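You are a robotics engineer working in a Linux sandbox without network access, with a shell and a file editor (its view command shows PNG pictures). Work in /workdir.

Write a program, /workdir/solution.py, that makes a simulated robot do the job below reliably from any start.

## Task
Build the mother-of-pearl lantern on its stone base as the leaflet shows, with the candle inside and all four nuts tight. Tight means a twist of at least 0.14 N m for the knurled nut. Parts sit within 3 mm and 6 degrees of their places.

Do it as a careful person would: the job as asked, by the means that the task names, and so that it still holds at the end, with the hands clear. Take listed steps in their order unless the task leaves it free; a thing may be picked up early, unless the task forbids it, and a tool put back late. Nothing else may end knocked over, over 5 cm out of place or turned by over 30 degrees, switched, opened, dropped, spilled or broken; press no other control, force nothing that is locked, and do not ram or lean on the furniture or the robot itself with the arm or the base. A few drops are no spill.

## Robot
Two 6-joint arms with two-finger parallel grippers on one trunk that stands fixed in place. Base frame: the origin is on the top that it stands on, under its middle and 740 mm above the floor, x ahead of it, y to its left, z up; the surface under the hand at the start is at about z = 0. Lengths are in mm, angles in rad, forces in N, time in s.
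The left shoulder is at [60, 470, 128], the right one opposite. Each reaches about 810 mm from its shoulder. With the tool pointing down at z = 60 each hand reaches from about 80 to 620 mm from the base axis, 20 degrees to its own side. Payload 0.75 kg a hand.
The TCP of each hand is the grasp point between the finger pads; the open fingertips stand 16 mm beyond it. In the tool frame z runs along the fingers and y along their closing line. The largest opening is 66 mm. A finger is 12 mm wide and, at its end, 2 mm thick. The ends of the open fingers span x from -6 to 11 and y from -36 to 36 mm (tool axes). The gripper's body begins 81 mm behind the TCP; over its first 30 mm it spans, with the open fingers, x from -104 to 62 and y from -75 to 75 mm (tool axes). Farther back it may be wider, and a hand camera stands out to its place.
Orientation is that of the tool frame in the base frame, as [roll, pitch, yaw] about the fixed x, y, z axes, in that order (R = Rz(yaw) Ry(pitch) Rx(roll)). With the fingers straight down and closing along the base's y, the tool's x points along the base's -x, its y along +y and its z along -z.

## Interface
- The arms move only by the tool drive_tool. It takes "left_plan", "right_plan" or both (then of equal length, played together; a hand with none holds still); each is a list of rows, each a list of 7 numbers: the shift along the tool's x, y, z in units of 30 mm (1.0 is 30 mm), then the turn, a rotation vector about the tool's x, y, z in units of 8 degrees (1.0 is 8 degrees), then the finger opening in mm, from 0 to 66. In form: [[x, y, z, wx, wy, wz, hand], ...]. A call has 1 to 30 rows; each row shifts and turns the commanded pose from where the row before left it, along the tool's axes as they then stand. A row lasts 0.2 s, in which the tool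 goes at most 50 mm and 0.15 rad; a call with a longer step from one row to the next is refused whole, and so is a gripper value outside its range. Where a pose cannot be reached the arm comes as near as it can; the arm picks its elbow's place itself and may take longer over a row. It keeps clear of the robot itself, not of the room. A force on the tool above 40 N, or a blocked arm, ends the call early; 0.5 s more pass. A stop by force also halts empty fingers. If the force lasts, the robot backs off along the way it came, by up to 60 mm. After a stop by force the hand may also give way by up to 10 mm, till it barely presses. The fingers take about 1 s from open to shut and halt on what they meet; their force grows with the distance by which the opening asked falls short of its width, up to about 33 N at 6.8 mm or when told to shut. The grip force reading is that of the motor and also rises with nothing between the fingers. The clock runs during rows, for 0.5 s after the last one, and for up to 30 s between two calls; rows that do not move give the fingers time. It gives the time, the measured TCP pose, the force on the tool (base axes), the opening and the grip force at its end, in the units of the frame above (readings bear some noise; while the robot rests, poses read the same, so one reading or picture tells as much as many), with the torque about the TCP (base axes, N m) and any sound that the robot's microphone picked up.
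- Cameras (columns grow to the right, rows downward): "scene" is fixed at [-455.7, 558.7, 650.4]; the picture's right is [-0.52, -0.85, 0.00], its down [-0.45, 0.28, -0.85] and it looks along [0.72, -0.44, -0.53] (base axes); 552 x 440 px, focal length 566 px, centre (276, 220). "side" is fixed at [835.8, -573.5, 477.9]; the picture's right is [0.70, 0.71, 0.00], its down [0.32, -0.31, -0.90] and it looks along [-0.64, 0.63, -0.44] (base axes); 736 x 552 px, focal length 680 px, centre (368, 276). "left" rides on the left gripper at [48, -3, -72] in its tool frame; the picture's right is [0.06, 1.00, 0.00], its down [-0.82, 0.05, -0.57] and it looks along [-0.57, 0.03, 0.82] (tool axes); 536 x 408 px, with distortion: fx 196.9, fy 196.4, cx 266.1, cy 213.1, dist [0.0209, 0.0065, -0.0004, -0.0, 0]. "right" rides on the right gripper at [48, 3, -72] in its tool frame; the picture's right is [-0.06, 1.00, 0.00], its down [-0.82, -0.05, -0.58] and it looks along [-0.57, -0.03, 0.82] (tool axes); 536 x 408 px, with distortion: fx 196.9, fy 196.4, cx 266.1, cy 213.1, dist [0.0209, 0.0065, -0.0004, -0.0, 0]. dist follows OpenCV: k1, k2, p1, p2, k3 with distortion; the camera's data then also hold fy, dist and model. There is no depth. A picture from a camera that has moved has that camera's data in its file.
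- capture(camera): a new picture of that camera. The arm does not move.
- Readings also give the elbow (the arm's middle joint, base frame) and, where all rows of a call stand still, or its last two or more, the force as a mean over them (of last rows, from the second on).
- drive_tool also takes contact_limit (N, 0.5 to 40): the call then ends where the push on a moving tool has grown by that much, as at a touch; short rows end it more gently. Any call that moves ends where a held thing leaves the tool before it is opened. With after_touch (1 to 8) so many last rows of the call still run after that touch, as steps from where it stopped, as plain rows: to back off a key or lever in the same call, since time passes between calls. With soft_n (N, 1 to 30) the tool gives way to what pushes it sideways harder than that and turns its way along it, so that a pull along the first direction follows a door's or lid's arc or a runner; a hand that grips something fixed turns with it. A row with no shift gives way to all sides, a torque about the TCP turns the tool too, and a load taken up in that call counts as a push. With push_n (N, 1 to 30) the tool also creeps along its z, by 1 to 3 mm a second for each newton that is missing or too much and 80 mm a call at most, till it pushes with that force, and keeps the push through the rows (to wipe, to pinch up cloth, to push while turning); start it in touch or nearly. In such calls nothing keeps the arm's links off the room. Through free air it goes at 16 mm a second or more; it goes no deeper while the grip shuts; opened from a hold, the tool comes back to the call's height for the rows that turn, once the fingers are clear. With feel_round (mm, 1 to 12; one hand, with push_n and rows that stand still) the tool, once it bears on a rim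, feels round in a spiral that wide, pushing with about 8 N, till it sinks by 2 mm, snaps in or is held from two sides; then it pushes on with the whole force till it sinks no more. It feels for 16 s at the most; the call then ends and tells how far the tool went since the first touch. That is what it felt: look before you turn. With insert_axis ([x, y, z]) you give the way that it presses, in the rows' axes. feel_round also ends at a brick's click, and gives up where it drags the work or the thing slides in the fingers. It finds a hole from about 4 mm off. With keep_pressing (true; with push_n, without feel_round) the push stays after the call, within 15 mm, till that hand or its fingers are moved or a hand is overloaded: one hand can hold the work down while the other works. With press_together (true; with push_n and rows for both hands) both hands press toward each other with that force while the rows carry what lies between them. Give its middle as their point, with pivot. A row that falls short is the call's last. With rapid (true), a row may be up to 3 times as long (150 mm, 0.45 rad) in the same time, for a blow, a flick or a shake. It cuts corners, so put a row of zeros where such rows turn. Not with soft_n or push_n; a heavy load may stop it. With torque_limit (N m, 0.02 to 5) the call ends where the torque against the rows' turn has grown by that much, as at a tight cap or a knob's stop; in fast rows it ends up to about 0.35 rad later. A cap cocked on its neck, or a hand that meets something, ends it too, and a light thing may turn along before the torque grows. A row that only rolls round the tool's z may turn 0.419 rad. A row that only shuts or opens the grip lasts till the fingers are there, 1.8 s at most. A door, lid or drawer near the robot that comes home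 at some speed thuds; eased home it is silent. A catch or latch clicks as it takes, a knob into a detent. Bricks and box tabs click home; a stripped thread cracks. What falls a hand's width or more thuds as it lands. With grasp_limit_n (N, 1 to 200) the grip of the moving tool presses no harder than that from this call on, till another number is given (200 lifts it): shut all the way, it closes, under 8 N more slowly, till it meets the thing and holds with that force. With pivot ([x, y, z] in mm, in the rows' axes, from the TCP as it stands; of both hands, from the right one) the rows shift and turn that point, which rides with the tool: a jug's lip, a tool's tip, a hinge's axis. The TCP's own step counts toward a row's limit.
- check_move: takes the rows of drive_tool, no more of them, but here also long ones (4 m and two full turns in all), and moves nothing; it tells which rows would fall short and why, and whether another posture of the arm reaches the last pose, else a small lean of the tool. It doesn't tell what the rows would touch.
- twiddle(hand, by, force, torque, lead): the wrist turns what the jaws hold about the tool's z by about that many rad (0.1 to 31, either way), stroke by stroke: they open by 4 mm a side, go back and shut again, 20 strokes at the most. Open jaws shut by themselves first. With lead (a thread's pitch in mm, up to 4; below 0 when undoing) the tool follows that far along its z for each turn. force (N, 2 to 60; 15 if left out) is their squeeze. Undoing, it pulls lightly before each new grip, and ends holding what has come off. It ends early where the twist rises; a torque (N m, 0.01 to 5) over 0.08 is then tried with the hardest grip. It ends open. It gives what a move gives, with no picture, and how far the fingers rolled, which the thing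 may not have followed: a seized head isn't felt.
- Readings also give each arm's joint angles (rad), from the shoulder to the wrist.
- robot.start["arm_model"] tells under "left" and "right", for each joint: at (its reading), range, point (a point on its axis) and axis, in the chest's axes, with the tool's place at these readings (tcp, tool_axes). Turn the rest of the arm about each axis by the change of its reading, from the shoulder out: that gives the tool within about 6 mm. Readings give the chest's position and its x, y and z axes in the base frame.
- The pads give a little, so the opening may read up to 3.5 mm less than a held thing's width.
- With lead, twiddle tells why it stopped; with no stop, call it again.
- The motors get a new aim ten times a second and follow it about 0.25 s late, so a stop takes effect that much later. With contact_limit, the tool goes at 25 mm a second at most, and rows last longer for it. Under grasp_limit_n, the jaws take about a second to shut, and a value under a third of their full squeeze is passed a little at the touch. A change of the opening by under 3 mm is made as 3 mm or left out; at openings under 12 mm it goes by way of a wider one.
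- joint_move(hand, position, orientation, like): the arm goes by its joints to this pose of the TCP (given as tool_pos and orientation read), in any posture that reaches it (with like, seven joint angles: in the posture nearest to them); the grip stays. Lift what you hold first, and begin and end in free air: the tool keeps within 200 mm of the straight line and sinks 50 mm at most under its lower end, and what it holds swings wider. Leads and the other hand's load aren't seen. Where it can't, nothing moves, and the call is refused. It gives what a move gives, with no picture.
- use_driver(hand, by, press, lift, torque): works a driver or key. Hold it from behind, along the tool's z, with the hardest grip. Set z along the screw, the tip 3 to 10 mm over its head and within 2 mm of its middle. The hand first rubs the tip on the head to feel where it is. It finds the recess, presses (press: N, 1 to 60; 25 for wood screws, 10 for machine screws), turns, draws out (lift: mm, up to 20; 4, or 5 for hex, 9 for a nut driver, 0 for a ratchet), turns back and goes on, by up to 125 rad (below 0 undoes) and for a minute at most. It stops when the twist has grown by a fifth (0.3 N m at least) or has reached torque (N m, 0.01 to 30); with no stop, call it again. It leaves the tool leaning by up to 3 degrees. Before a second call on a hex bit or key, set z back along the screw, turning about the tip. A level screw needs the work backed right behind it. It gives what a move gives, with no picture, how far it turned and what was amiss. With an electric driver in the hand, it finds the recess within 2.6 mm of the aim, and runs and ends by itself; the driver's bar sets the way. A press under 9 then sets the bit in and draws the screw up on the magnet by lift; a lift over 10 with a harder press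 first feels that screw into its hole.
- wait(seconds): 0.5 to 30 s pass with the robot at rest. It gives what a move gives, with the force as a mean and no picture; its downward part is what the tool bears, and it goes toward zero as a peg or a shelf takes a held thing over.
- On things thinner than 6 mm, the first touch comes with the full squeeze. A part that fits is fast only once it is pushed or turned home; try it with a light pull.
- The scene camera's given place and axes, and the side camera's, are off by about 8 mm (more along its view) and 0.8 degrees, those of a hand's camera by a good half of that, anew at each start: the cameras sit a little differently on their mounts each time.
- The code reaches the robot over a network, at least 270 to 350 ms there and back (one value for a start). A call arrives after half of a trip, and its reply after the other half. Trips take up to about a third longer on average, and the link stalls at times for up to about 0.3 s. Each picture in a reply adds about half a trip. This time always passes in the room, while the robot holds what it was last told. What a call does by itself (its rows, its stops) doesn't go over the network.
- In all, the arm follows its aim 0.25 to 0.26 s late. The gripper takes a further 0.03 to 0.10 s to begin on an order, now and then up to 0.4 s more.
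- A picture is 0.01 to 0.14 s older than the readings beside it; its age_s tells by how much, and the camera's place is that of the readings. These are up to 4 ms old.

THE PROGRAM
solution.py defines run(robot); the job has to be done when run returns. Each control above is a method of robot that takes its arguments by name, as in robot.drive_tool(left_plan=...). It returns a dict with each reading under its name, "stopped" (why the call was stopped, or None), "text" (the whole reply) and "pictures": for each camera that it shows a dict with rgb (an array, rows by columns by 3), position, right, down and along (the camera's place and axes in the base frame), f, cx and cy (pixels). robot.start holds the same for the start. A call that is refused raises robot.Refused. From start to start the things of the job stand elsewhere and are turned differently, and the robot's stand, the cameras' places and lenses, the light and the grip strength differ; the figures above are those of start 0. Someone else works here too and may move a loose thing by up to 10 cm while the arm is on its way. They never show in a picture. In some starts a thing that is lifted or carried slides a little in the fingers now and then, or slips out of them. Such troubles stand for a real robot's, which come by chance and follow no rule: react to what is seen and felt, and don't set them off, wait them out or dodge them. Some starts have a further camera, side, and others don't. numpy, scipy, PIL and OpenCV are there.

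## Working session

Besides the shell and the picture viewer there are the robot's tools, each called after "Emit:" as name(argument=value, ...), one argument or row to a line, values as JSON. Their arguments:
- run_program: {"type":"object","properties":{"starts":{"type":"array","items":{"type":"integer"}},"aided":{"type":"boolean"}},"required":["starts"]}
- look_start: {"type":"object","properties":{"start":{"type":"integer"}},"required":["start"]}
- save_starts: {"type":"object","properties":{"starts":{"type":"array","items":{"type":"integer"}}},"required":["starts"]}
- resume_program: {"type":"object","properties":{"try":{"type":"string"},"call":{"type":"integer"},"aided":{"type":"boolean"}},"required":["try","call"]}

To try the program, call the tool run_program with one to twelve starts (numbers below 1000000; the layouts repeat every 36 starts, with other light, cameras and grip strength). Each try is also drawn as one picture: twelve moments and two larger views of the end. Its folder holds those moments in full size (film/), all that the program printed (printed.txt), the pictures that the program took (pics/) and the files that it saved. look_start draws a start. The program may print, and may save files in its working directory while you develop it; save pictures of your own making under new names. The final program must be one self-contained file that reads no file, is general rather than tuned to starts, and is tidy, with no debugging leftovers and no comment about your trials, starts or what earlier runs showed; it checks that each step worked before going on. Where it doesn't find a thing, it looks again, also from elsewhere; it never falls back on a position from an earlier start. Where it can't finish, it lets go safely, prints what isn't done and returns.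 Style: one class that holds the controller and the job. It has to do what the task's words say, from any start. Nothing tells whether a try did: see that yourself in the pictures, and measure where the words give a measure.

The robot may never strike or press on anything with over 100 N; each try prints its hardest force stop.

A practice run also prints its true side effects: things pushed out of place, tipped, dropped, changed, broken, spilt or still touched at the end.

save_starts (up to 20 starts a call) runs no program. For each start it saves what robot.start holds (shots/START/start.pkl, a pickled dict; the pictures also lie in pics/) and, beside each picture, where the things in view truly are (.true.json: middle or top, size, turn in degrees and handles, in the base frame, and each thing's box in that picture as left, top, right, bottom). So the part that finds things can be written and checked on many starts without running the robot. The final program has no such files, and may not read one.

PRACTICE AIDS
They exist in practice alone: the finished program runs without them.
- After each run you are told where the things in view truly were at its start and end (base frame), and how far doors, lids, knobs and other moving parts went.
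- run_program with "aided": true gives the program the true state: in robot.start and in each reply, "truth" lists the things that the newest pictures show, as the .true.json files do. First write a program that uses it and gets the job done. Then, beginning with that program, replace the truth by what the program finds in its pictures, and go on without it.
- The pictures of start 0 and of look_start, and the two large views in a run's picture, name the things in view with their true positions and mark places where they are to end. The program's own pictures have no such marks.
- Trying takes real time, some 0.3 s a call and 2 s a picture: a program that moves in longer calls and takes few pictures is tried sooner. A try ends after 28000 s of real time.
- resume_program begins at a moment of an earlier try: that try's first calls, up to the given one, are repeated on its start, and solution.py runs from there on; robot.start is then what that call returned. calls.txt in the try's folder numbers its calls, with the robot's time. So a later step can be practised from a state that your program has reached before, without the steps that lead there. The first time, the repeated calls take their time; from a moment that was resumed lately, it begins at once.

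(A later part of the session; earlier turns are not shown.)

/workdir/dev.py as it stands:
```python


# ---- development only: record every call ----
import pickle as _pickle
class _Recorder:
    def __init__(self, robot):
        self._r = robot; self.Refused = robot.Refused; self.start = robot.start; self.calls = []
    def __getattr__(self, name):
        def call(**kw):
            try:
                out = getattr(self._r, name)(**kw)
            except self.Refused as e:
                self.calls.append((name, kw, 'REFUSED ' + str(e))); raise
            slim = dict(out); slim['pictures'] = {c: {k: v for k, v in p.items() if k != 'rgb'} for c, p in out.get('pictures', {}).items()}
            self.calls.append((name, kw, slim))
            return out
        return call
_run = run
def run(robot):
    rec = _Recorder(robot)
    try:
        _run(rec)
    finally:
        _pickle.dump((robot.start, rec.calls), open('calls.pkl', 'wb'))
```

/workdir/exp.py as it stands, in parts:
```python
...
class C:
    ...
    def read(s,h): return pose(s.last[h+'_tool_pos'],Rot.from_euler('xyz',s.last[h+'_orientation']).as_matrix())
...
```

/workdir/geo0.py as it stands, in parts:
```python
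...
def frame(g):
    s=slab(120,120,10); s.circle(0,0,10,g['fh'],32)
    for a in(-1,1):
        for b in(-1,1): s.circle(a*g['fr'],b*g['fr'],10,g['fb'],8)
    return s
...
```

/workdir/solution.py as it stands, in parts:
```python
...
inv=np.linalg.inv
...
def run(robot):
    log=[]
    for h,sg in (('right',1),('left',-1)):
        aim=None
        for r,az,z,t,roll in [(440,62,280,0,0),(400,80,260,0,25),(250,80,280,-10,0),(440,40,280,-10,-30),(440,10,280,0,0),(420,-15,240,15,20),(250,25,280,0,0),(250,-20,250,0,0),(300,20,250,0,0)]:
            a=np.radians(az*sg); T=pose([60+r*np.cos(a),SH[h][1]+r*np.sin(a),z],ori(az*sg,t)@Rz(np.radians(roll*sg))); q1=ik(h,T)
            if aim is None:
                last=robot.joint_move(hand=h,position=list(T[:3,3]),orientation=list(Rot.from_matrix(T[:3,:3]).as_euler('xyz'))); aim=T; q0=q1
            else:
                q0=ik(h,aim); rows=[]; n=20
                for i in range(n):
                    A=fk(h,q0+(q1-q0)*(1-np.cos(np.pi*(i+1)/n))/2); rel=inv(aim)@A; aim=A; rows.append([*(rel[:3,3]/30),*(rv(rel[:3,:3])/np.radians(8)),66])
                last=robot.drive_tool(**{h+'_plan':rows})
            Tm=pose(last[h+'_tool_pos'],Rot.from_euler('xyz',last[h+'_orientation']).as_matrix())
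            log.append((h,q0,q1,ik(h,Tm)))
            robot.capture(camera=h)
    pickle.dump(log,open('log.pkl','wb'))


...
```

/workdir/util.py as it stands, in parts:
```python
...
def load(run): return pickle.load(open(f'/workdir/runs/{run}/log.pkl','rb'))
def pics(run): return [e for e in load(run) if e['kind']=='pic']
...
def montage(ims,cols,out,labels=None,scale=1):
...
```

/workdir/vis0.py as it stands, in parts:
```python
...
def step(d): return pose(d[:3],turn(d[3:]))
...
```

View /workdir/tmp/a.jpg

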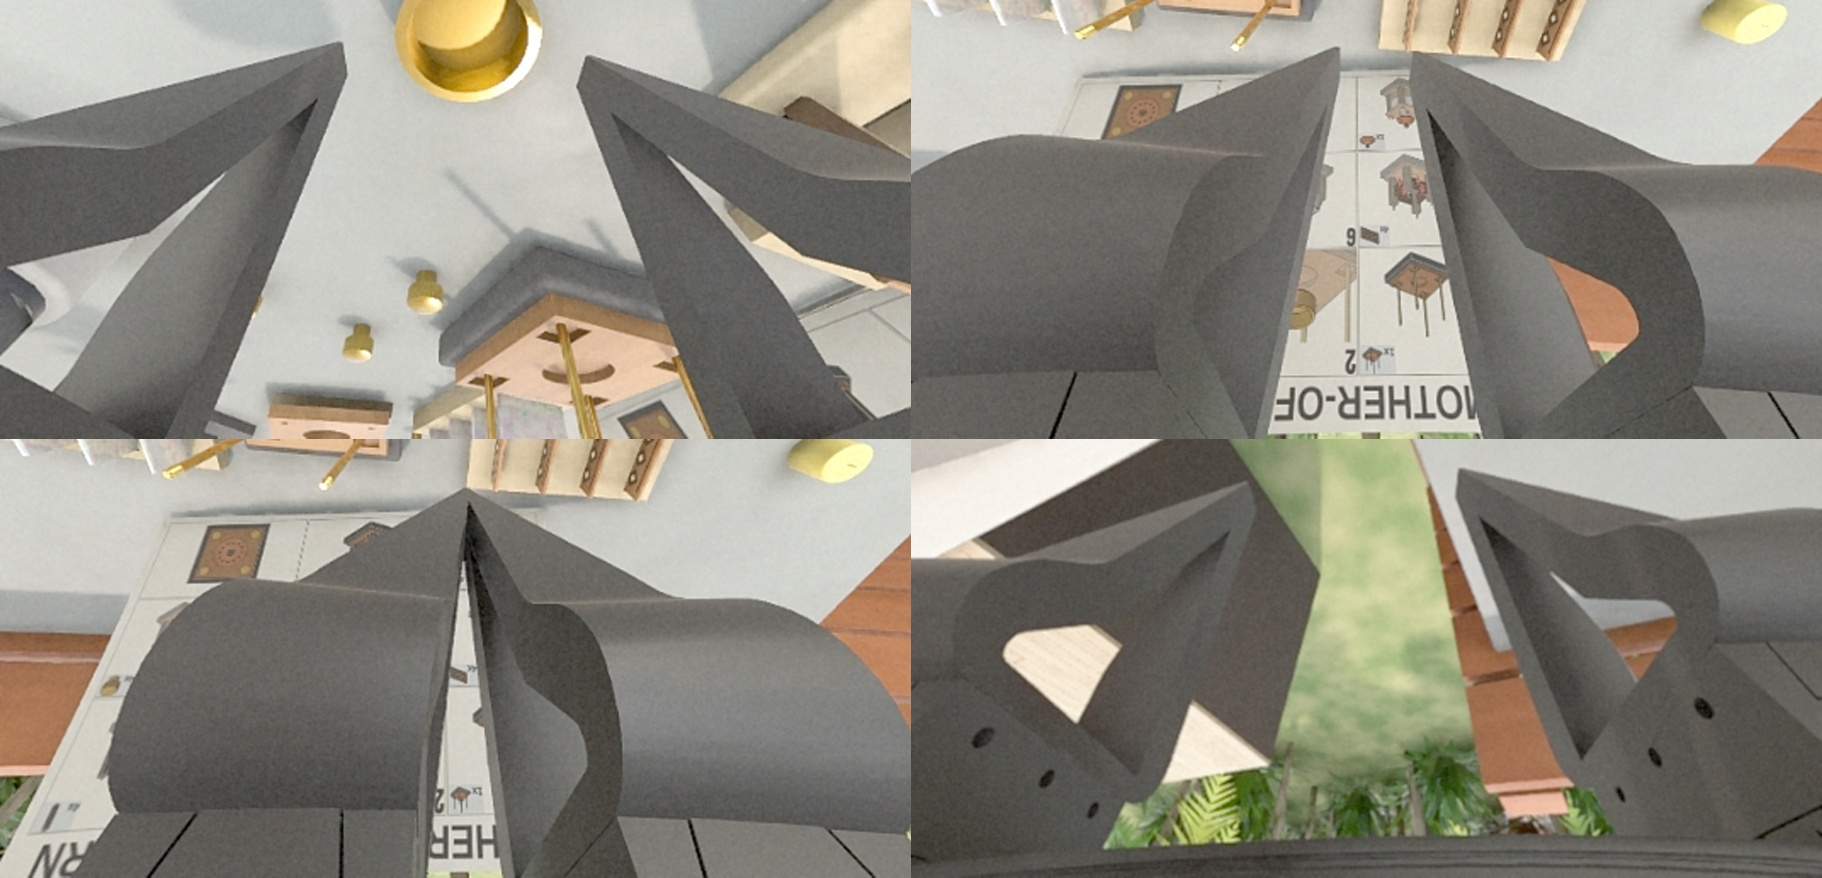

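```bash
mkdir -p /workdir/src && cd /workdir/src && cat > a_geometry.py <<'E'
"""Builds the mother-of-pearl lantern with two soft arms and their hand cameras.

One Kalman filter holds the errors of both arms and the poses of all things.
It is fed by matching the edges of simple solid models in the hand pictures.
Grasps are planned against the same models, and a part that one arm cannot
take all the way is set down for the other. Units are mm, rad, N and s.
"""
import itertools
from types import SimpleNamespace as Record

import cv2
import numpy as np
from numpy.linalg import inv, norm
from scipy.spatial import ConvexHull
from scipy.spatial.transform import Rotation

DEG = np.pi / 180


# ---------------------------------------------------------------- poses

def shift(x=0.0, y=0.0, z=0.0):
    pose = np.eye(4)
    pose[:3, 3] = x, y, z
    return pose


def spin(axis, angle):
    """A turn about the axis x (0), y (1) or z (2)."""
    i, j = (axis + 1) % 3, (axis + 2) % 3
    pose = np.eye(4)
    pose[i, i] = pose[j, j] = np.cos(angle)
    pose[j, i], pose[i, j] = np.sin(angle), -np.sin(angle)
    return pose


def motion(step):
    """The pose for a shift and a rotation vector."""
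    pose = shift(*step[:3])
    pose[:3, :3] = cv2.Rodrigues(np.array(step[3:], float))[0]
    return pose


def step_of(pose):
    return np.r_[pose[:3, 3], Rotation.from_matrix(pose[:3, :3]).as_rotvec()]


def carry(pose, points):
    return np.asarray(points, float) @ pose[:3, :3].T + pose[:3, 3]


def adjoint(pose):
    """Takes a small motion in the pose's own axes to the outer axes."""
    turn = pose[:3, :3]
    return np.block([[turn, np.cross(pose[:3, 3], turn.T).T], [np.zeros((3, 3)), turn]])


def wrap(angle):
    return (angle + np.pi) % (2 * np.pi) - np.pi


# ---------------------------------------------------------------- arms

SHOULDERS = {"left": np.array([60.0, 470.0, 128.0]), "right": np.array([60.0, -470.0, 128.0])}
UPPER_ARM, ELBOW_BEND = np.hypot(60, 300), np.arctan2(60, 300)
FOREARM, HAND = 300.0, 199.8
JOINT_AXES = (2, 1, 1, 2, 1, 2)
LINKS = (shift(), shift(60, 0, 300), shift(z=FOREARM), shift(), shift(), shift(z=HAND))
JOINT_LOW = np.array([-2.9, -1.5, 0.42, -2.0, 0.35, -2.95])
JOINT_HIGH = np.array([2.9, 1.15, 2.85, 2.0, 2.12, 2.95])
FRICTION_LAG = np.array([3.3, 21.0, 9.5, 4.0, 4.0, 3.6]) * 1e-3


def chain(side, joints):
    """The frames of the six joints and, last, of the tool."""
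    frames, pose = [], shift(*SHOULDERS[side])
    for axis, angle, link in zip(JOINT_AXES, joints, LINKS):
        frames.append(pose)
        pose = pose @ spin(axis, angle) @ link
    return frames + [pose]


def joints_for(side, tool):
    """Joint angles for a tool pose; out of reach, the elbow comes out straight."""
    wrist = tool[:3, 3] - HAND * tool[:3, 2] - SHOULDERS[side]
    bend = np.arccos(np.clip((wrist @ wrist - UPPER_ARM ** 2 - FOREARM ** 2) / (2 * UPPER_ARM * FOREARM), -1, 1))
    waist = np.arctan2(wrist[1], wrist[0])
    shoulder = (np.arctan2(norm(wrist[:2]), wrist[2]) - ELBOW_BEND
                - np.arctan2(FOREARM * np.sin(bend), UPPER_ARM + FOREARM * np.cos(bend)))
    rest = (spin(2, waist) @ spin(1, shoulder + bend + ELBOW_BEND))[:3, :3].T @ tool[:3, :3]
    return np.array([waist, shoulder, bend + ELBOW_BEND, np.arctan2(rest[1, 2], rest[0, 2]),
                     np.arccos(np.clip(rest[2, 2], -1, 1)), np.arctan2(rest[2, 1], -rest[2, 0])])


def joint_twists(frames):
    axes = np.array([frame[:3, axis] for frame, axis in zip(frames, JOINT_AXES)])
    return np.hstack([np.cross([frame[:3, 3] for frame in frames[:6]], axes), axes]).T


def gravity_load(frames):
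    """The arm's own weight about each joint, in kg m."""
    elbow, wrist, tool = frames[2][:3, 3], frames[4][:3, 3], frames[6]
    masses = np.array([1.0, 0.6, 0.3, 0.7])
    centres = np.array([elbow, (elbow + wrist) / 2, wrist, tool[:3, 3] - 110 * tool[:3, 2]])
    twists = joint_twists(frames)
    rise = twists[2][:, None] + np.outer(twists[3], centres[:, 1]) - np.outer(twists[4], centres[:, 0])
    beyond = np.arange(4) >= np.array([0, 0, 1, 2, 3, 3])[:, None]
    return -(rise * beyond) @ masses / 1000

E
cat > b_shapes.py <<'E'

# ---------------------------------------------------------------- shapes

# Each material's range of warmth (log of red over blue), redness (the share of
# it that lies between red and green) and light (log, against the table).
ANY, DARK, EBONY, WOOD, PINE, BRASS, WAX, SHELL, INLAY, PAPER = range(10)
COLOURS = {
    DARK: ((-0.30, 0.20), (-9.0, 9.0), (-4.0, -0.45)),
    EBONY: ((0.08, 1.00), (0.30, 1.20), (-4.0, -0.55)),
    WOOD: ((0.58, 2.20), (0.41, 0.72), (-1.4, 0.40)),
    PINE: ((0.22, 0.80), (0.15, 0.42), (-1.0, 0.70)),
    BRASS: ((0.62, 4.00), (0.10, 0.39), (-1.4, 0.70)),
    WAX: ((0.42, 1.60), (-0.10, 0.14), (-0.7, 0.80)),
    SHELL: ((-0.15, 0.24), (-9.0, 9.0), (-0.7, 0.80)),
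    INLAY: ((0.30, 2.20), (0.40, 0.80), (-2.2, 0.40)),
    PAPER: ((-0.05, 0.25), (-9.0, 9.0), (-0.9, 0.50)),
}


def rectangle(length, width, x=0.0, y=0.0):
    return np.array([[-1, -1], [1, -1], [1, 1], [-1, 1]]) * [length / 2, width / 2] + [x, y]


def circle(radius, x=0.0, y=0.0, count=24):
    angles = np.arange(count) * 2 * np.pi / count
    return radius * np.c_[np.cos(angles), np.sin(angles)] + [x, y]


def level(outline, z):
    return np.c_[outline, np.full(len(outline), z)]


def lines(starts, ends):
    return [("edges", pair) for pair in np.stack([starts, ends], 1).astype(float)]


def loop(outline, z):
    return lines(level(outline, z), np.roll(level(outline, z), -1, 0))


def ring(radius, z, x=0.0, y=0.0):
    count = 24 if radius > 8 else 10
    return loop(circle(radius / np.cos(np.pi / count), x, y, count), z)


def solid(corners, material):
    corners = np.array(corners, float)
    planes = ConvexHull(corners).equations
    planes = planes[np.unique(planes.round(4) + 0.0, axis=0, return_index=True)[1]]
    touching = abs(corners @ planes[:, :3].T + planes[:, 3]) < 1e-3
    rims = [np.linspace(corners[i], corners[j], int(norm(corners[i] - corners[j]) / 5) + 2)
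            for i, j in itertools.combinations(range(len(corners)), 2) if (touching[i] & touching[j]).sum() > 1]
    centre = corners.mean(0)
    return [("solids", Record(corners=corners, planes=planes, material=material, centre=centre,
                              radius=norm(corners - centre, axis=1).max(),
                              rim=np.unique(np.vstack(rims).round(2), axis=0)))]


def prism(outline, bottom, top, material):
    return solid(np.vstack([level(outline, bottom), level(outline, top)]), material)


def block(outline, bottom, top, material):
    """A prism with all its edges."""
    return (prism(outline, bottom, top, material) + loop(outline, bottom) + loop(outline, top)
            + lines(level(outline, bottom), level(outline, top)))


def lathe(profile, material, x=0.0, y=0.0):
    """A convex turned part, from (radius, height) pairs."""
    count = 12 if max(profile)[0] > 5 else 6
    return (solid(np.vstack([level(circle(r, x, y, count), z) for r, z in profile]), material)
            + [("cones", (x, y, *low, *high)) for low, high in zip(profile, profile[1:])])


def shape(pieces):
    parts = {key: [value for kind, value in pieces if kind == key] for key in ("edges", "cones", "solids")}
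    corners = np.vstack([piece.corners for piece in parts["solids"]])
    centre = (corners.min(0) + corners.max(0)) / 2
    return Record(edges=np.reshape(parts["edges"], (-1, 2, 3)), cones=parts["cones"], solids=parts["solids"],
                  corners=corners, centre=centre, radius=norm(corners - centre, axis=1).max(),
                  rim=np.vstack([piece.rim for piece in parts["solids"]]))


def outline_from(form, eye):
    """The edges of a shape, with the silhouettes of its round parts as seen from eye."""
    edges = [form.edges]
    for x, y, r0, z0, r1, z1 in form.cones:
        ratio = (r0 + (r1 - r0) * (eye[2] - z0) / (z1 - z0)) / (np.hypot(eye[0] - x, eye[1] - y) + 1e-6)
        if abs(ratio) < 1:
            for angle in np.arctan2(eye[1] - y, eye[0] - x) + np.arccos(ratio) * np.array([-1, 1]):
                c, s = np.cos(angle), np.sin(angle)
                edges.append([[[x + r0 * c, y + r0 * s, z0], [x + r1 * c, y + r1 * s, z1]]])
    return np.concatenate(edges)


DECK, ROD_TIP, RODS = 35.8, 153.5, rectangle(88, 88)


def base_shape():
    pieces = prism(rectangle(146, 146), 0, 24, DARK) + block(rectangle(124, 124), 24, DECK, WOOD) + ring(23.75, DECK)
    for x, y in RODS:
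        pieces += (loop(rectangle(23.3, 23.3, x, y), DECK) + ring(2, ROD_TIP, x, y)
                   + lathe([(2.9, DECK), (2.9, ROD_TIP - 2), (2, ROD_TIP)], BRASS, x, y))
    return shape(pieces)


def post_shape():
    side = level([[11, -11], [11, -3.5], [7, -3.5], [7, 3.5], [11, 3.5]], 0)
    grooved = np.vstack([carry(spin(2, k * np.pi / 2), side)[:, :2] for k in range(4)])
    square = rectangle(22, 22)
    return shape(prism(square, 0, 104, EBONY) + loop(grooved, 104) + ring(3.6, 104)
                 + [edge for k, edge in enumerate(loop(grooved, 0)) if k % 5 in (0, 4)]
                 + lines(level(square, 0), level(square, 104)))


def frame_shape():
    pieces = block(rectangle(120, 120), 0, 10, WOOD) + ring(25.7, 10)
    return shape(pieces + [edge for x, y in RODS for edge in ring(3.55, 10, x, y)])


def finger_shape(sign):
    def at(points):
        return np.array(points, float) * [1, sign, 1]
    tip = [(8, 0, 16), (-3, 0, 16), (8, 2, 16), (-3, 2, 16)]
    root = [(30, 3, -45), (-27, 3, -45), (24, 22, -30), (-21, 22, -30)]
    return shape(solid(at(tip + root), DARK)
                 + solid(at([(x, y, z) for x in (-27, 30) for y, z in ((3, -38), (23, -35), (28, -45), (28, -57), (4, -57))]), DARK)
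                 + prism(rectangle(44, 26, 0, 17 * sign), -77, -57, DARK)
                 + lines(at([tip[1], tip[2]]), at([root[1], root[2]])))


SHAPES = {
    "base": base_shape(),
    "post rack": shape(block(rectangle(50, 220), 0, 12, PINE)),
    "panel rack": shape(block(rectangle(92, 190), 0, 18, PINE)),
    "pane rack": shape(block(rectangle(92, 190), 0, 18, PINE)),
    "post": post_shape(),
    "panel": shape(block(rectangle(72, 4), 0, 40, INLAY)),
    "pane": shape(block(rectangle(72, 4), 0, 58, SHELL)),
    "frame": frame_shape(),
    "cup": shape(lathe([(23, 0), (23, 20)], BRASS) + ring(23, 0) + ring(23, 20) + ring(19.1, 20)),
    "candle": shape(lathe([(18, 0), (18, 40)], WAX) + ring(18, 0) + ring(18, 40)),
    "cowl": shape(lathe([(24, 0), (24, 10)], WOOD) + lathe([(36, 10), (36, 12), (9, 32)], WOOD) + ring(36, 11)
                  + lathe([(7, 34), (7, 51)], EBONY) + ring(7, 51)),
    "nut": shape(lathe([(7.5, 0), (7.5, 8)], BRASS) + lathe([(11, 8), (11, 17)], BRASS)
                 + ring(7.5, 0) + ring(11, 8) + ring(11, 17)),
}
FINGERS = {sign: finger_shape(sign) for sign in (-1, 1)}
PALM = shape(prism(rectangle(62, 150), -130, -76, DARK) + prism(rectangle(20, 20, 52), -110, -69, DARK)
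             + prism(rectangle(70, 42, -69), -135, -88, DARK) + lathe([(35, -230), (35, -130)], DARK))

# What each rack holds: the kind of part, the pitch and the height of the part's foot.
RACKS = {"post rack": ("post", 54, 12), "panel rack": ("panel", 46, 5), "pane rack": ("pane", 46, 5)}

E
cat > c_pictures.py <<'E'

# ---------------------------------------------------------------- pictures

def camera_pose(picture):
    pose = shift(*picture["position"])
    u, _, v = np.linalg.svd(np.column_stack([picture["right"], picture["down"], picture["along"]]))
    pose[:3, :3] = u @ v
    return pose


def develop(picture):
    """Straightens a picture and rates each pixel's likeness to each material."""
    lens = np.array([[picture["f"], 0, picture["cx"]], [0, picture.get("fy", picture["f"]), picture["cy"]], [0, 0, 1]])
    height, width = picture["rgb"].shape[:2]
    u, v = cv2.initUndistortRectifyMap(lens, np.array(picture.get("dist", [0] * 5), float), None, lens,
                                       (width, height), cv2.CV_32FC1)
    rgb = cv2.remap(np.asarray(picture["rgb"], np.float32), u, v, cv2.INTER_CUBIC, borderMode=cv2.BORDER_REPLICATE)
    red, green, blue = cv2.split(np.log(np.maximum(cv2.GaussianBlur(rgb, (0, 0), 0.7), 0) + 8))
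    tones = np.stack([red - blue, red - green, green])
    grey = (abs(tones[0] - 0.05) < 0.15) & (abs(tones[1]) < 0.1) & (green > 4.7)
    table = np.median(tones[:, grey], 1) if grey.sum() > 2000 else (0.05, 0.0, 5.3)
    warmth, red_part, light = (tone - float(middle) for tone, middle in zip(tones, table))
    tones = warmth, red_part / np.maximum(warmth, 0.1), light
    likeness = np.zeros((len(COLOURS) + 1, height, width), np.float32)
    for material, ranges in COLOURS.items():
        inside = [np.minimum(tone - low, high - tone) / soft for tone, (low, high), soft in zip(tones, ranges, (0.16, 0.08, 0.3))]
        likeness[material] = np.clip(np.minimum.reduce(inside) + 0.5, 0, 1)
    return Record(rgb=rgb, likeness=likeness, valid=(u > 1) & (u < width - 2) & (v > 3) & (v < height - 2),
                  focal=lens.diagonal()[:2], centre=lens[:2, 2], size=np.array([width, height]))


def project(view, points):
    return view.centre + view.focal * points[..., :2] / np.maximum(points[..., 2:], 1e-3)


def pixel(view, places):
    """Row and column indices of picture places, kept within the picture."""
    index = np.clip(np.rint(places), 0, view.size - 1).astype(int)
    return index[..., 1], index[..., 0]


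def cast(view, places, scene):
    """Depth and material of what (shape, pose in the camera) pairs show at picture places."""
    rays = np.c_[(places - view.centre) / view.focal, np.ones(len(places))]
    units = rays / norm(rays, axis=1, keepdims=True)
    depth, material = np.full(len(rays), np.inf), np.full(len(rays), ANY)
    for form, pose in scene:
        eye = -pose[:3, 3] @ pose[:3, :3]
        for piece in form.solids:
            towards = pose[:3, :3] @ (piece.centre - eye)
            clear = towards @ towards - piece.radius ** 2
            near = np.flatnonzero(units @ towards > (np.sqrt(clear) if clear > 0 else -np.inf))
            if len(near):
                slope = piece.planes[:, :3] @ (rays[near] @ pose[:3, :3]).T
                slope[abs(slope) < 1e-9] = 1e-9
                cross = -(piece.planes[:, :3] @ eye + piece.planes[:, 3])[:, None] / slope
                enter, leave = np.where(slope < 0, cross, -1e9).max(0), np.where(slope > 0, cross, 1e9).min(0)
                hit = (enter > 0) & (enter < leave) & (enter < depth[near])
                depth[near[hit]], material[near[hit]] = enter[hit], piece.material
    return depth, material


def paint(view, scene, canvas, origin=(0, 0), scale=1.0):
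    """Draws the materials of (shape, pose in the camera) pairs, later ones on top."""
    for form, pose in scene:
        for piece in form.solids:
            corners = carry(pose, piece.corners)
            if corners[:, 2].min() < 5:
                corners = carry(pose, piece.rim)
                corners = corners[corners[:, 2] > 5]
            if len(corners) > 2:
                hull = cv2.convexHull(np.rint((project(view, corners) - origin) * scale * 16).astype(np.int32))
                cv2.fillConvexPoly(canvas, hull, int(piece.material), cv2.LINE_8, 4)
    return canvas


def edge_samples(view, form, pose):
    """Points along a shape's edges, some 5 pixels apart, with their normals in the picture."""
    edges = carry(pose, outline_from(form, inv(pose)[:3, 3]))
    span = edges[:, 1] - edges[:, 0]
    counts = np.clip(norm(span, axis=1) * view.focal[0] / np.maximum(edges[:, :, 2].mean(1), 30) / 5, 1, 40).astype(int)
    which = np.repeat(np.arange(len(edges)), counts)
    share = (np.arange(len(which)) - np.repeat(np.cumsum(counts) - counts, counts) + 0.5) / counts[which]
    points = edges[which, 0] + share[:, None] * span[which]
    places = project(view, points)
    along = (project(view, points + 0.01 * span[which] / counts[which, None]) - places) * 100
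    length = norm(along, axis=1) + 1e-9
    keep = ((points[:, 2] > 15) & (length > 0.5) & (places > 2).all(1) & (places < view.size - 3).all(1)
            & view.valid[pixel(view, places)])
    normals = np.c_[-along[:, 1], along[:, 0]] / length[:, None]
    return points[keep], places[keep], normals[keep], np.minimum(length[keep] / 5, 1)


def edge_candidates(view, places, normals, sides, reach):
    """Offsets and merits of the likeliest edges across each sample, given the materials on its two sides."""
    steps = np.arange(-reach - 3, reach + 3.1, 0.5)
    across = places[:, None] + steps[:, None] * normals[:, None]
    profile = 0
    for aside in (-1.3, 0, 1.3):
        where = (across + aside * normals[:, None, ::-1] * [1, -1]).astype(np.float32)
        profile = profile + cv2.remap(view.rgb, where, None, cv2.INTER_CUBIC, borderMode=cv2.BORDER_REPLICATE) / 3
    slope = norm(cv2.filter2D(profile, -1, np.array([[-0.1, -0.35, -0.5, 0, 0.5, 0.35, 0.1]]) * 2 / 3), axis=2)
    index = pixel(view, across)
    before, after = (view.likeness[(side[:, None], *index)] for side in sides)
    fit_before = np.where(sides[0][:, None] == ANY, 1 - after, before)[:, :-8]
    fit_after = np.where(sides[1][:, None] == ANY, 1 - before, after)[:, 8:]
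    left, middle, right = slope[:, 3:-5], slope[:, 4:-4], slope[:, 5:-3]
    merit = ((middle > left) & (middle >= right)) * view.valid[index][:, 4:-4] * middle ** 2 / (middle ** 2 + 12 ** 2)
    merit = merit * (0.3 + 0.7 * fit_before) * (0.3 + 0.7 * fit_after)
    offsets = steps[4:-4] + 0.25 * np.clip((left - right) / (left - 2 * middle + right - 1e-6), -1, 1)
    best = np.argsort(-merit, axis=1)[:, :3 + int(reach) // 5]
    return np.take_along_axis(offsets, best, 1), np.take_along_axis(merit, best, 1)


def settle_edges(edges, guess, blurs):
    """Moves an estimate (in units of its own spread) to where the edges agree; gives it with its worth."""
    for blur in blurs:
        miss = edges.offsets - (edges.gain @ guess)[:, None]
        votes = edges.merits * np.exp(-0.5 * (miss / blur) ** 2)
        total = votes.sum(1) + 0.12
        weight = edges.weights / total / max(blur, 0.8) ** 2
        certainty = np.eye(len(guess)) + edges.gain.T @ (edges.gain * (weight * votes.sum(1))[:, None])
        guess = guess + np.linalg.solve(certainty, edges.gain.T @ (weight * (votes * miss).sum(1)) - guess)
    return Record(guess=guess, certainty=certainty, support=votes.max(1),
                  worth=edges.weights @ np.log(total) - 0.5 * guess @ guess)


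def match_edges(edges, spread, rng):
    """The best agreement of the edges within the estimate's spread (in pixels)."""
    starts = np.zeros((1, edges.gain.shape[1]))
    blur = float(np.clip(spread / 3, 1.2, 3.5))
    if spread > 1.2:
        _, sizes, ways = np.linalg.svd(edges.gain, full_matrices=False)
        ways = ways[:max(1, (sizes / np.sqrt(len(edges.gain)) > blur / 3).sum())]
        trials = rng.normal(0, 1.3, (600, len(ways))) @ ways
        some = slice(None, None, len(edges.gain) // 150 + 1)
        miss = edges.offsets[some] - (trials @ edges.gain[some].T)[:, :, None]
        worth = np.log((edges.merits[some] * np.exp(-0.5 * (miss / blur) ** 2)).max(2) + 0.12) @ edges.weights[some]
        starts = np.vstack([starts, trials[np.argsort(0.3 * (trials ** 2).sum(1) - worth)[:5]]])
    return max((settle_edges(edges, start, np.geomspace(blur, 0.7, 9)) for start in starts), key=lambda fit: fit.worth)

E
cat > d_filter.py <<'E'

# ---------------------------------------------------------------- the robot and its job

MOUNT, OFFSET, FLEX, WANDER = slice(0, 6), slice(6, 12), slice(12, 18), slice(18, 24)
ARM_SPREAD = np.r_[[5.0] * 3, [0.6 * DEG] * 3, np.array([0.6, 1.0, 1.5, 2.5, 2.5, 2.5]) * DEG,
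                   np.array([0, 2.0, 3.5, 12.0, 12.0, 0]) * DEG, np.array([0.6, 0.8, 1.0, 1.5, 1.5, 1.5]) * 1e-3]


class LanternBuilder:
    """Controls both arms and builds the lantern."""

    def __init__(self, robot):
        self.robot = robot
        self.reading = robot.start
        self.rng = np.random.default_rng(0)
        self.covariance = np.zeros((0, 0))
        self.bodies = []
        self.arms = {side: self.new_arm(side) for side in SHOULDERS}

    # ---- what is known about the arms and the things

    def new_states(self, spread):
        first = len(self.covariance)
        self.covariance = np.pad(self.covariance, (0, len(spread)))
        states = np.arange(first, first + len(spread))
        self.covariance[states, states] = np.square(spread)
        return states

    def new_arm(self, side):
        tool = self.read_tool(side)
        joints = joints_for(side, tool)
        return Record(kind="arm", side=side, states=self.new_states(ARM_SPREAD), errors=np.zeros(len(ARM_SPREAD)),
                      joints=joints, looked_from=joints, opening=66.0, aim=None, grip=66.0,
                      mount=inv(tool) @ camera_pose(self.robot.start["pictures"][side]))

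    def new_body(self, kind):
        body = Record(kind=kind, form=SHAPES[kind], states=self.new_states(np.zeros(6)), parent=None, local=None)
        self.bodies.append(body)
        return body

    def read_tool(self, side):
        tool = shift(*self.reading[side + "_tool_pos"])
        tool[:3, :3] = Rotation.from_euler("xyz", self.reading[side + "_orientation"]).as_matrix()
        return tool

    @staticmethod
    def joint_errors(arm, joints):
        return arm.errors[OFFSET] + arm.errors[WANDER] + arm.errors[FLEX] * gravity_load(chain(arm.side, joints))

    def hand_pose(self, arm, joints):
        return chain(arm.side, joints + self.joint_errors(arm, joints))[6]

    def pose(self, thing):
        """The true pose of a hand or a body, as far as it is known."""
        if thing is None:
            return np.eye(4)
        if thing.kind == "arm":
            return self.hand_pose(thing, thing.joints)
        return self.pose(thing.parent) @ thing.local

    def camera(self, arm):
        return self.pose(arm) @ arm.mount @ motion(arm.errors[MOUNT])

    def sensitivity(self, thing):
        """How a hand or a body moves with each of the filter's states."""
        rows = np.zeros((6, len(self.covariance)))
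        if thing is not None and thing.kind == "arm":
            frames = chain(thing.side, thing.joints)
            rows[:, thing.states[OFFSET]] = rows[:, thing.states[WANDER]] = twists = joint_twists(frames)
            rows[:, thing.states[FLEX]] = twists * gravity_load(frames)
        elif thing is not None:
            rows += self.sensitivity(thing.parent)
            rows[:, thing.states] = adjoint(self.pose(thing))
        return rows

    def locate(self, body, parent, pose, spread, axes=None):
        """Starts a body's estimate afresh; the spread (mm and degrees) is along the axes of a given pose."""
        body.parent, body.local = parent, inv(self.pose(parent)) @ pose
        self.covariance[body.states, :] = self.covariance[:, body.states] = 0
        self.loosen(body, spread, axes)

    def loosen(self, body, spread, axes=None):
        pose = self.pose(body)
        axes = shift(*carry(pose, body.form.centre)) if axes is None else axes
        root = adjoint(inv(pose) @ axes) * np.multiply(spread, [1, 1, 1, DEG, DEG, DEG])
        self.covariance[np.ix_(body.states, body.states)] += root @ root.T

    def known(self):
        return [body for body in self.bodies if body.local is not None]

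    def belief(self):
        return (self.covariance.copy(), [arm.errors for arm in self.arms.values()],
                [(body.parent, body.local) for body in self.bodies])

    def believe(self, belief, correction=None):
        """Goes back to an earlier belief, with a correction of all states."""
        self.covariance = belief[0].copy()
        correction = np.zeros(len(self.covariance)) if correction is None else correction
        for arm, errors in zip(self.arms.values(), belief[1]):
            arm.errors = errors + correction[arm.states]
        for body, (parent, local) in zip(self.bodies, belief[2]):
            body.parent, body.local = parent, None if local is None else local @ motion(correction[body.states])

    def age(self, arm):
        """Forgets the arm's passing errors as it moves on."""
        keep = 0.95 * np.exp(-norm(arm.joints - arm.looked_from) / 0.6)
        states = arm.states[WANDER]
        arm.errors = np.r_[arm.errors[:WANDER.start], keep * arm.errors[WANDER]]
        self.covariance[states, :] *= keep
        self.covariance[:, states] *= keep
        self.covariance[states, states] += (1 - keep ** 2) * ARM_SPREAD[WANDER] ** 2
        arm.looked_from = arm.joints

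    # ---- seeing

    @staticmethod
    def fingers(arm, opening=None):
        """The fingers, as bodies that ride on the hand."""
        half = (arm.opening if opening is None else opening) / 2
        return [Record(kind="finger", form=form, parent=arm, local=shift(y=sign * half)) for sign, form in FINGERS.items()]

    def scene(self, view, bodies):
        to_camera = inv(self.camera(view.arm))
        return [(body.form, to_camera @ self.pose(body)) for body in bodies]

    def measure(self, view, bodies, roots):
        """The bodies' visible edges, their candidates in the picture and how they move with the estimate."""
        samples = [edge_samples(view, form, pose) for form, pose in self.scene(view, bodies)]
        owner = np.repeat(np.arange(len(bodies)), [len(sample[0]) for sample in samples])
        points, places, normals, weights = (np.concatenate(column) for column in zip(*samples))
        depth, material = cast(view, np.vstack([places, places - 2 * normals, places + 2 * normals]),
                               self.scene(view, self.known() + self.fingers(view.arm)))
        depth, sides = depth.reshape(3, -1), material.reshape(3, -1)[1:]
        seen = (depth[0] > points[:, 2] - 1) & (depth[1:].min(0) > points[:, 2] - 25)
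        if weights[seen].sum() < 3:
            return None
        owner, points, places, normals, weights = (a[seen] for a in (owner, points, places, normals, weights))
        pull = normals * view.focal / points[:, 2:]
        pull = np.c_[pull, -(pull * points[:, :2]).sum(1) / points[:, 2]]
        gain = np.einsum("ni,nik->nk", np.c_[pull, np.cross(points, pull)], roots[owner])
        spread = float(np.percentile(norm(gain, axis=1), 90))
        return Record(owner=owner, places=places, normals=normals, sides=sides[:, seen], weights=weights, gain=gain, spread=spread)

    def fit(self, view, bodies, least=0.25):
        """Corrects the estimate by the bodies' edges, if enough of them are found.

        Gives the share of the expected edges that was found, or None where too few are in view.
        """
        arm, before = view.arm, self.belief()
        camera = self.camera(arm)
        own = self.sensitivity(arm)
        own[:, arm.states[MOUNT]] = adjoint(camera)
        relative = np.vstack([adjoint(inv(camera)) @ (self.sensitivity(arm if body.kind == "finger" else body) - own)
                              for body in bodies])
        sizes, ways = np.linalg.eigh(relative @ self.covariance @ relative.T)
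        sizes, ways = np.sqrt(sizes[sizes > 1e-9]), ways[:, sizes > 1e-9]
        roots, spill = (ways * sizes).reshape(len(bodies), 6, -1), self.covariance @ relative.T @ ways / sizes
        guess = np.zeros(len(sizes))
        for attempt in range(4):
            edges = self.measure(view, bodies, roots)
            if edges is None:
                self.believe(before)
                return None
            reach = min(int(3 * edges.spread) + 3, 36) if attempt == 0 else 4
            edges.offsets, edges.merits = edge_candidates(view, edges.places, edges.normals, edges.sides, reach)
            edges.offsets += (edges.gain @ guess)[:, None]
            match = (settle_edges(edges, guess, np.geomspace(1.5, 0.7, 6)) if attempt
                     else match_edges(edges, edges.spread, self.rng))
            moved, guess = abs(edges.gain @ (match.guess - guess)).max(), match.guess
            self.believe(before, spill @ guess)
            if moved < 1.2:
                break
        share = edges.weights @ match.support / edges.weights.sum()
        self.trace(view, bodies, edges, match, share)  # DEV
        if share < least:
            self.believe(before)
        else:
            self.covariance -= spill @ (np.eye(len(guess)) - inv(match.certainty)) @ spill.T
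            self.covariance = (self.covariance + self.covariance.T) / 2
        return share

E
cat > ../mk.py <<'E'
"""mk.py [dev|final] [extra file]: joins src/*.py into solution.py"""
import sys,glob,re
mode=sys.argv[1] if len(sys.argv)>1 else 'dev'
src=''.join(open(f).read() for f in sorted(glob.glob('/workdir/src/[a-z]_*.py')))
if mode=='final':
    src=''.join(l for l in src.splitlines(True) if not l.rstrip().endswith('# DEV'))
    open('/workdir/solution.py','w').write(src)
else:
    open('/workdir/core.py','w').write(src)
    if mode=='dev':
        extra=''.join(open(f).read() for f in sys.argv[2:])
        open('/workdir/solution.py','w').write(src+open('/workdir/dev.py').read()+extra)
E
cd /workdir && python mk.py core && time python -c "import core"
```

```text
real	0m0.718s
user	0m0.548s
sys	0m0.135s
```

```bash
cd /workdir && cat > lab.py <<'E'
import os; os.environ['OPENBLAS_NUM_THREADS']='1'
from core import *
import core,time,pickle,glob,json
from util import *
np.set_printoptions(suppress=True,linewidth=190,precision=2)
class Lab(LanternBuilder):
    verbose=False
    def __init__(s,start):
        super().__init__(Record(start=start)); s.marks={}
    def trace(s,view,bodies,edges,match,share):
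        if not hasattr(view,'marks'): view.marks={}
        view.marks[tuple(id(b) if b.kind!='finger' else 0 for b in bodies)]=(edges,match,share)
        if s.verbose: print('   fit',[b.kind for b in bodies][:2],'n %.0f spread %.1f share %.2f'%(edges.weights.sum(),edges.spread,share))
    def view(s,side,pic,opening=66):
        arm=s.arms[side]; v=develop(pic); v.arm=arm
        arm.joints=joints_for(side,camera_pose(pic)@inv(arm.mount)); arm.opening=opening; s.age(arm); return v
def overlay(view,scale=2):
    im=cv2.resize(np.clip(view.rgb[:,:,::-1],0,255).astype(np.uint8),None,fx=scale,fy=scale,interpolation=cv2.INTER_CUBIC)
    for edges,match,share in getattr(view,'marks',{}).values():
        for (u,v),g in zip(edges.places,match.support):
            col=(0,255,0) if g>0.3 else (0,200,255) if g>0.1 else (0,0,255)
            if share<0.25: col=(255,0,255)
            cv2.circle(im,(int(((u+.5)*scale-.5)*16),int(((v+.5)*scale-.5)*16)),18,col,-1,cv2.LINE_AA,4)
    return im
def start_of(n): return pickle.load(open(f'/workdir/shots/{n}/start.pkl','rb'))
E
cat > tmp/fing.py <<'E'
import sys; sys.path.insert(0,'/workdir')
from lab import *
from scipy.optimize import least_squares
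P=pics('004_start0'); L=Lab(start_of(0)); arm=L.arms['left']
X=arm.mount@motion(np.r_[-3.3,-1.5,3,np.radians([.37,.19,.15])]); Xi=inv(X)
D=[]
for i in (27,23,1,2,3,4,5):
    v=develop(P[i]['pic']); w=P[i]['r']['left_opening']; g=cv2.GaussianBlur(v.rgb.max(2),(0,0),.6)
    g4=cv2.resize(g,None,fx=4,fy=4,interpolation=cv2.INTER_CUBIC); m=(g4<110).astype(np.uint8); m[:4*165]=0
    n,lab=cv2.connectedComponents(m); m=np.isin(lab,[lab[4*240,20],lab[4*240,-20],lab[4*300,200],lab[4*300,-200]])&(m>0)
    c=np.vstack([k[::4,0] for k in cv2.findContours(m.astype(np.uint8),cv2.RETR_EXTERNAL,cv2.CHAIN_APPROX_NONE)[0]])
    D.append((v,w,(c+.5)/4-.5))
    for sg in(-1,1):
        t=project(v,carry(Xi,[8,sg*w/2,16])); c2=D[-1][2]; near=c2[norm(c2-t,axis=1)<14]; print(w,sg,t,near[near[:,1].argmin()] if len(near) else '')
ims=[]
for v,w,c in D:
    im=(255*(np.clip(v.rgb[:,:,::-1],0,255)/255)**.6).astype(np.uint8); im=cv2.resize(im,None,fx=2,fy=2,interpolation=cv2.INTER_CUBIC)
    for sg,f in FINGERS.items():
        for p in f.solids:
            q=carry(Xi@shift(y=sg*w/2),p.rim)
            for u in project(v,q[q[:,2]>5]): cv2.circle(im,(int(u[0]*2),int(u[1]*2)),2,(0,255,0),-1)
    ims.append(im[300:])
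montage([ims[k] for k in(0,3,4,6)],2,'tmp/a.jpg',scale=.85)
pickle.dump((D,X),open('tmp/fing.pkl','wb'))
E
python tmp/fing.py
```

```text
66.1 -1 [202.98 175.17] [197.88 174.38]
66.1 1 [345.44 182.64] [345.38 182.38]
66.1 -1 [202.98 175.17] [198.88 174.62]
66.1 1 [345.44 182.64] [345.12 182.38]
49.9 -1 [220.85 176.11] [215.12 175.62]
49.9 1 [328.39 181.74] [328.88 181.88]
35.1 -1 [237.07 176.96] [232.88 176.12]
35.1 1 [312.71 180.92] [313.88 181.12]
20.0 -1 [253.52 177.82] [249.38 177.12]
20.0 1 [296.62 180.08] [297.62 180.12]
8.1 -1 [266.42 178.49] [262.38 177.62]
8.1 1 [283.87 179.41] [284.62 179.38]
0.0 -1 [275.16 178.95] [272.12 178.12]
0.0 1 [275.16 178.95] [272.12 178.12]
```

View /workdir/tmp/a.jpg

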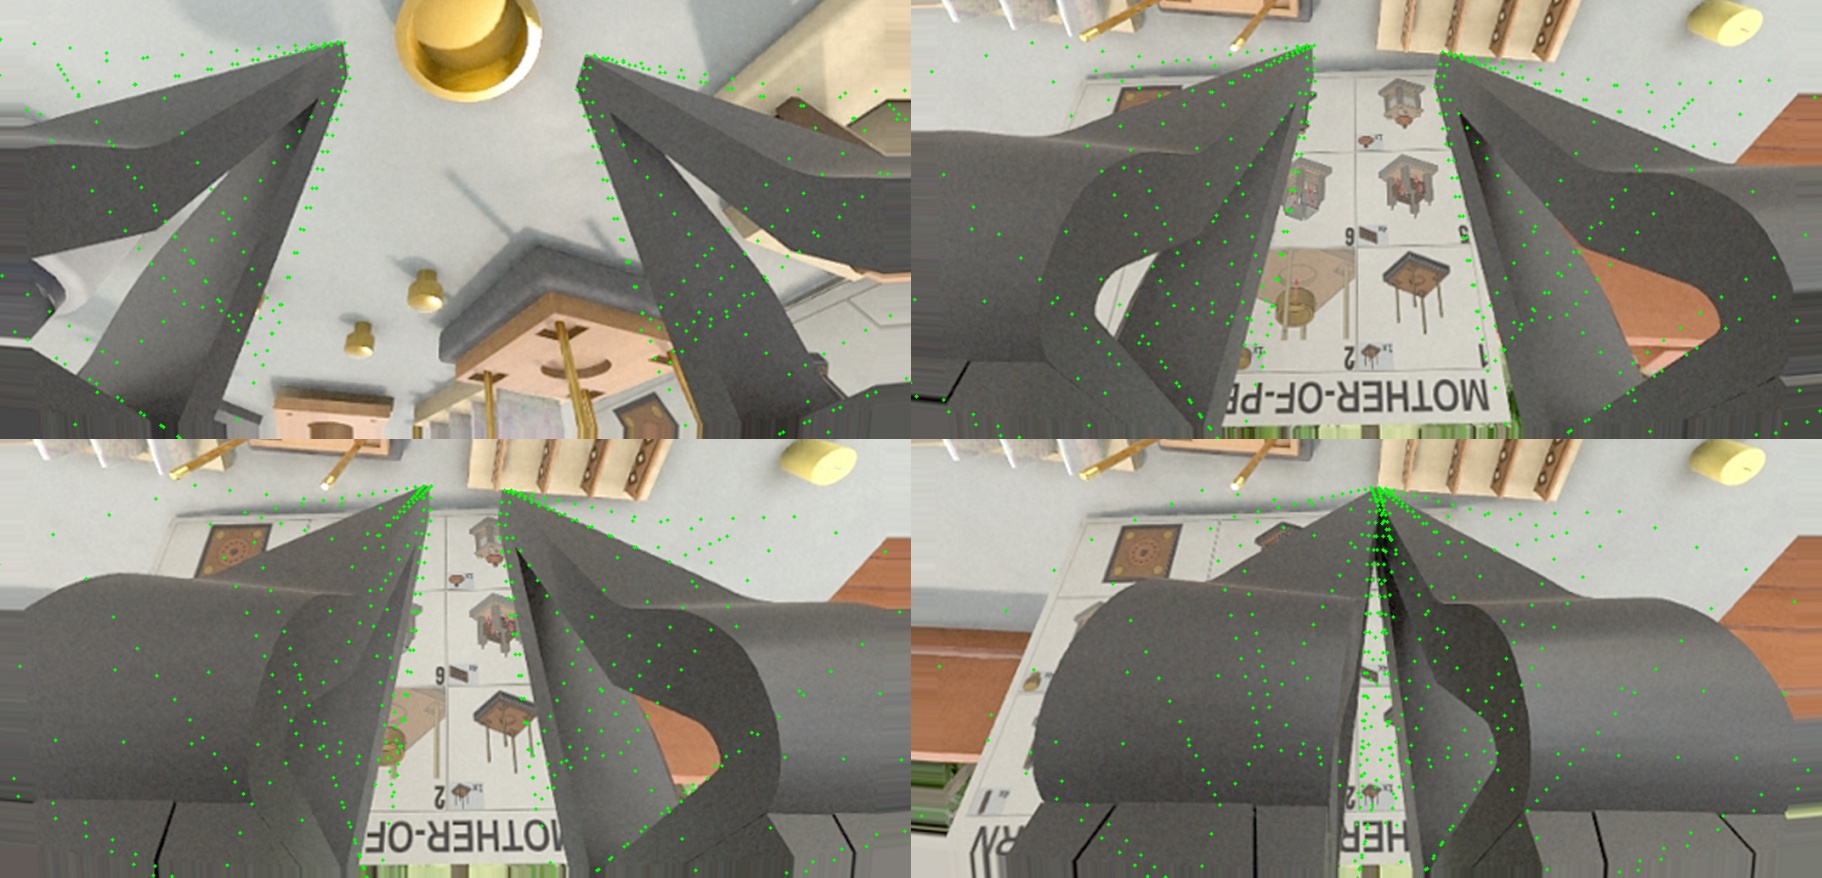

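```bash
cd /workdir && cat > tmp/fing2.py <<'E'
import sys; sys.path.insert(0,'/workdir')
from lab import *
from scipy.optimize import least_squares
D,X=pickle.load(open('tmp/fing.pkl','rb'))
S=[]
for v,w,c in D[:6]:
    for sg in(-1,1):
        t=project(v,carry(inv(X),[8,sg*w/2,16])); d=(c-t)*[sg,1]
        o=c[(d[:,0]>10)&(d[:,0]<(130 if w>45 else 85))&(d[:,1]<0.62*d[:,0]+3)&(d[:,1]<60)]
        i=c[(d[:,1]>30)&(d[:,1]<170)&(d[:,0]<0.42*d[:,1]+2)&(d[:,0]>-4)]
        S.append((v,w,sg,o,i if w>30 else i[:0]))
def res(p,show=False):
    Xi=inv(shift(y=p[8])@spin(2,p[9])@spin(0,p[10])@X); out=[]
    for v,w,sg,o,i in S:
        for pts,a,b in((o,[p[0],p[1],16],[p[2],p[3],-20]),(i,[p[4],p[5],16],[p[6],p[7],-35])):
            A,B=project(v,carry(Xi,(np.array([a,b])+[0,w/2,0])*[1,sg,1])); n=(B-A)[::-1]*[1,-1]; e=(pts-A)@n/norm(n); out+=list(e)
            if show and len(e): print(w,sg,len(e),np.percentile(e,[20,50,80]))
    return np.r_[out,p[8]/2,p[9]/.01,p[10]/.01]
r=least_squares(res,[8,2,18,16,-3,0,-22,3,0,0,0],loss='cauchy',f_scale=.5); res(r.x,True); print(r.x,np.degrees(r.x[9:]),np.sqrt(np.diag(inv(r.jac.T@r.jac))))
print(X[:3,3])
E
python tmp/fing2.py
```

```text
66.1 -1 120 [-0.03  0.12  0.22]
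66.1 -1 140 [-0.02  0.08  0.21]
66.1 1 245 [ 0.11 13.47 36.75]
66.1 1 196 [-20.32  -2.31  -0.01]
66.1 -1 219 [-16.58  -2.17   0.06]
66.1 -1 192 [-0.09  0.07 19.34]
66.1 1 120 [-0.19 -0.08  0.04]
66.1 1 229 [-25.12  -0.13   0.12]
49.9 -1 201 [-7.91 -1.22  0.02]
49.9 -1 138 [-0.42 -0.29  1.5 ]
49.9 1 120 [-0.09  0.02  0.16]
49.9 1 172 [-4.92 -0.05  0.24]
35.1 -1 128 [-7.53 -2.54 -0.01]
35.1 -1 172 [0.04 0.67 8.85]
35.1 1 100 [-0.21 -0.05  3.16]
35.1 1 140 [-0.07  0.06  0.17]
20.0 -1 155 [-12.03  -3.19   0.05]
20.0 1 125 [-0.3   1.78  9.15]
8.1 -1 171 [-15.72  -4.68   0.07]
8.1 1 142 [-0.27  3.86 14.05]
[  7.59   3.17  15.09  17.93  -1.06  -0.28 -20.72   5.25   0.66  -0.    -0.  ] [-0.06 -0.11] [0.2  0.56 0.07 0.19 0.6  0.28 0.25 0.11 0.03 0.   0.  ]
[ 46.42  -6.78 -67.9 ]
```

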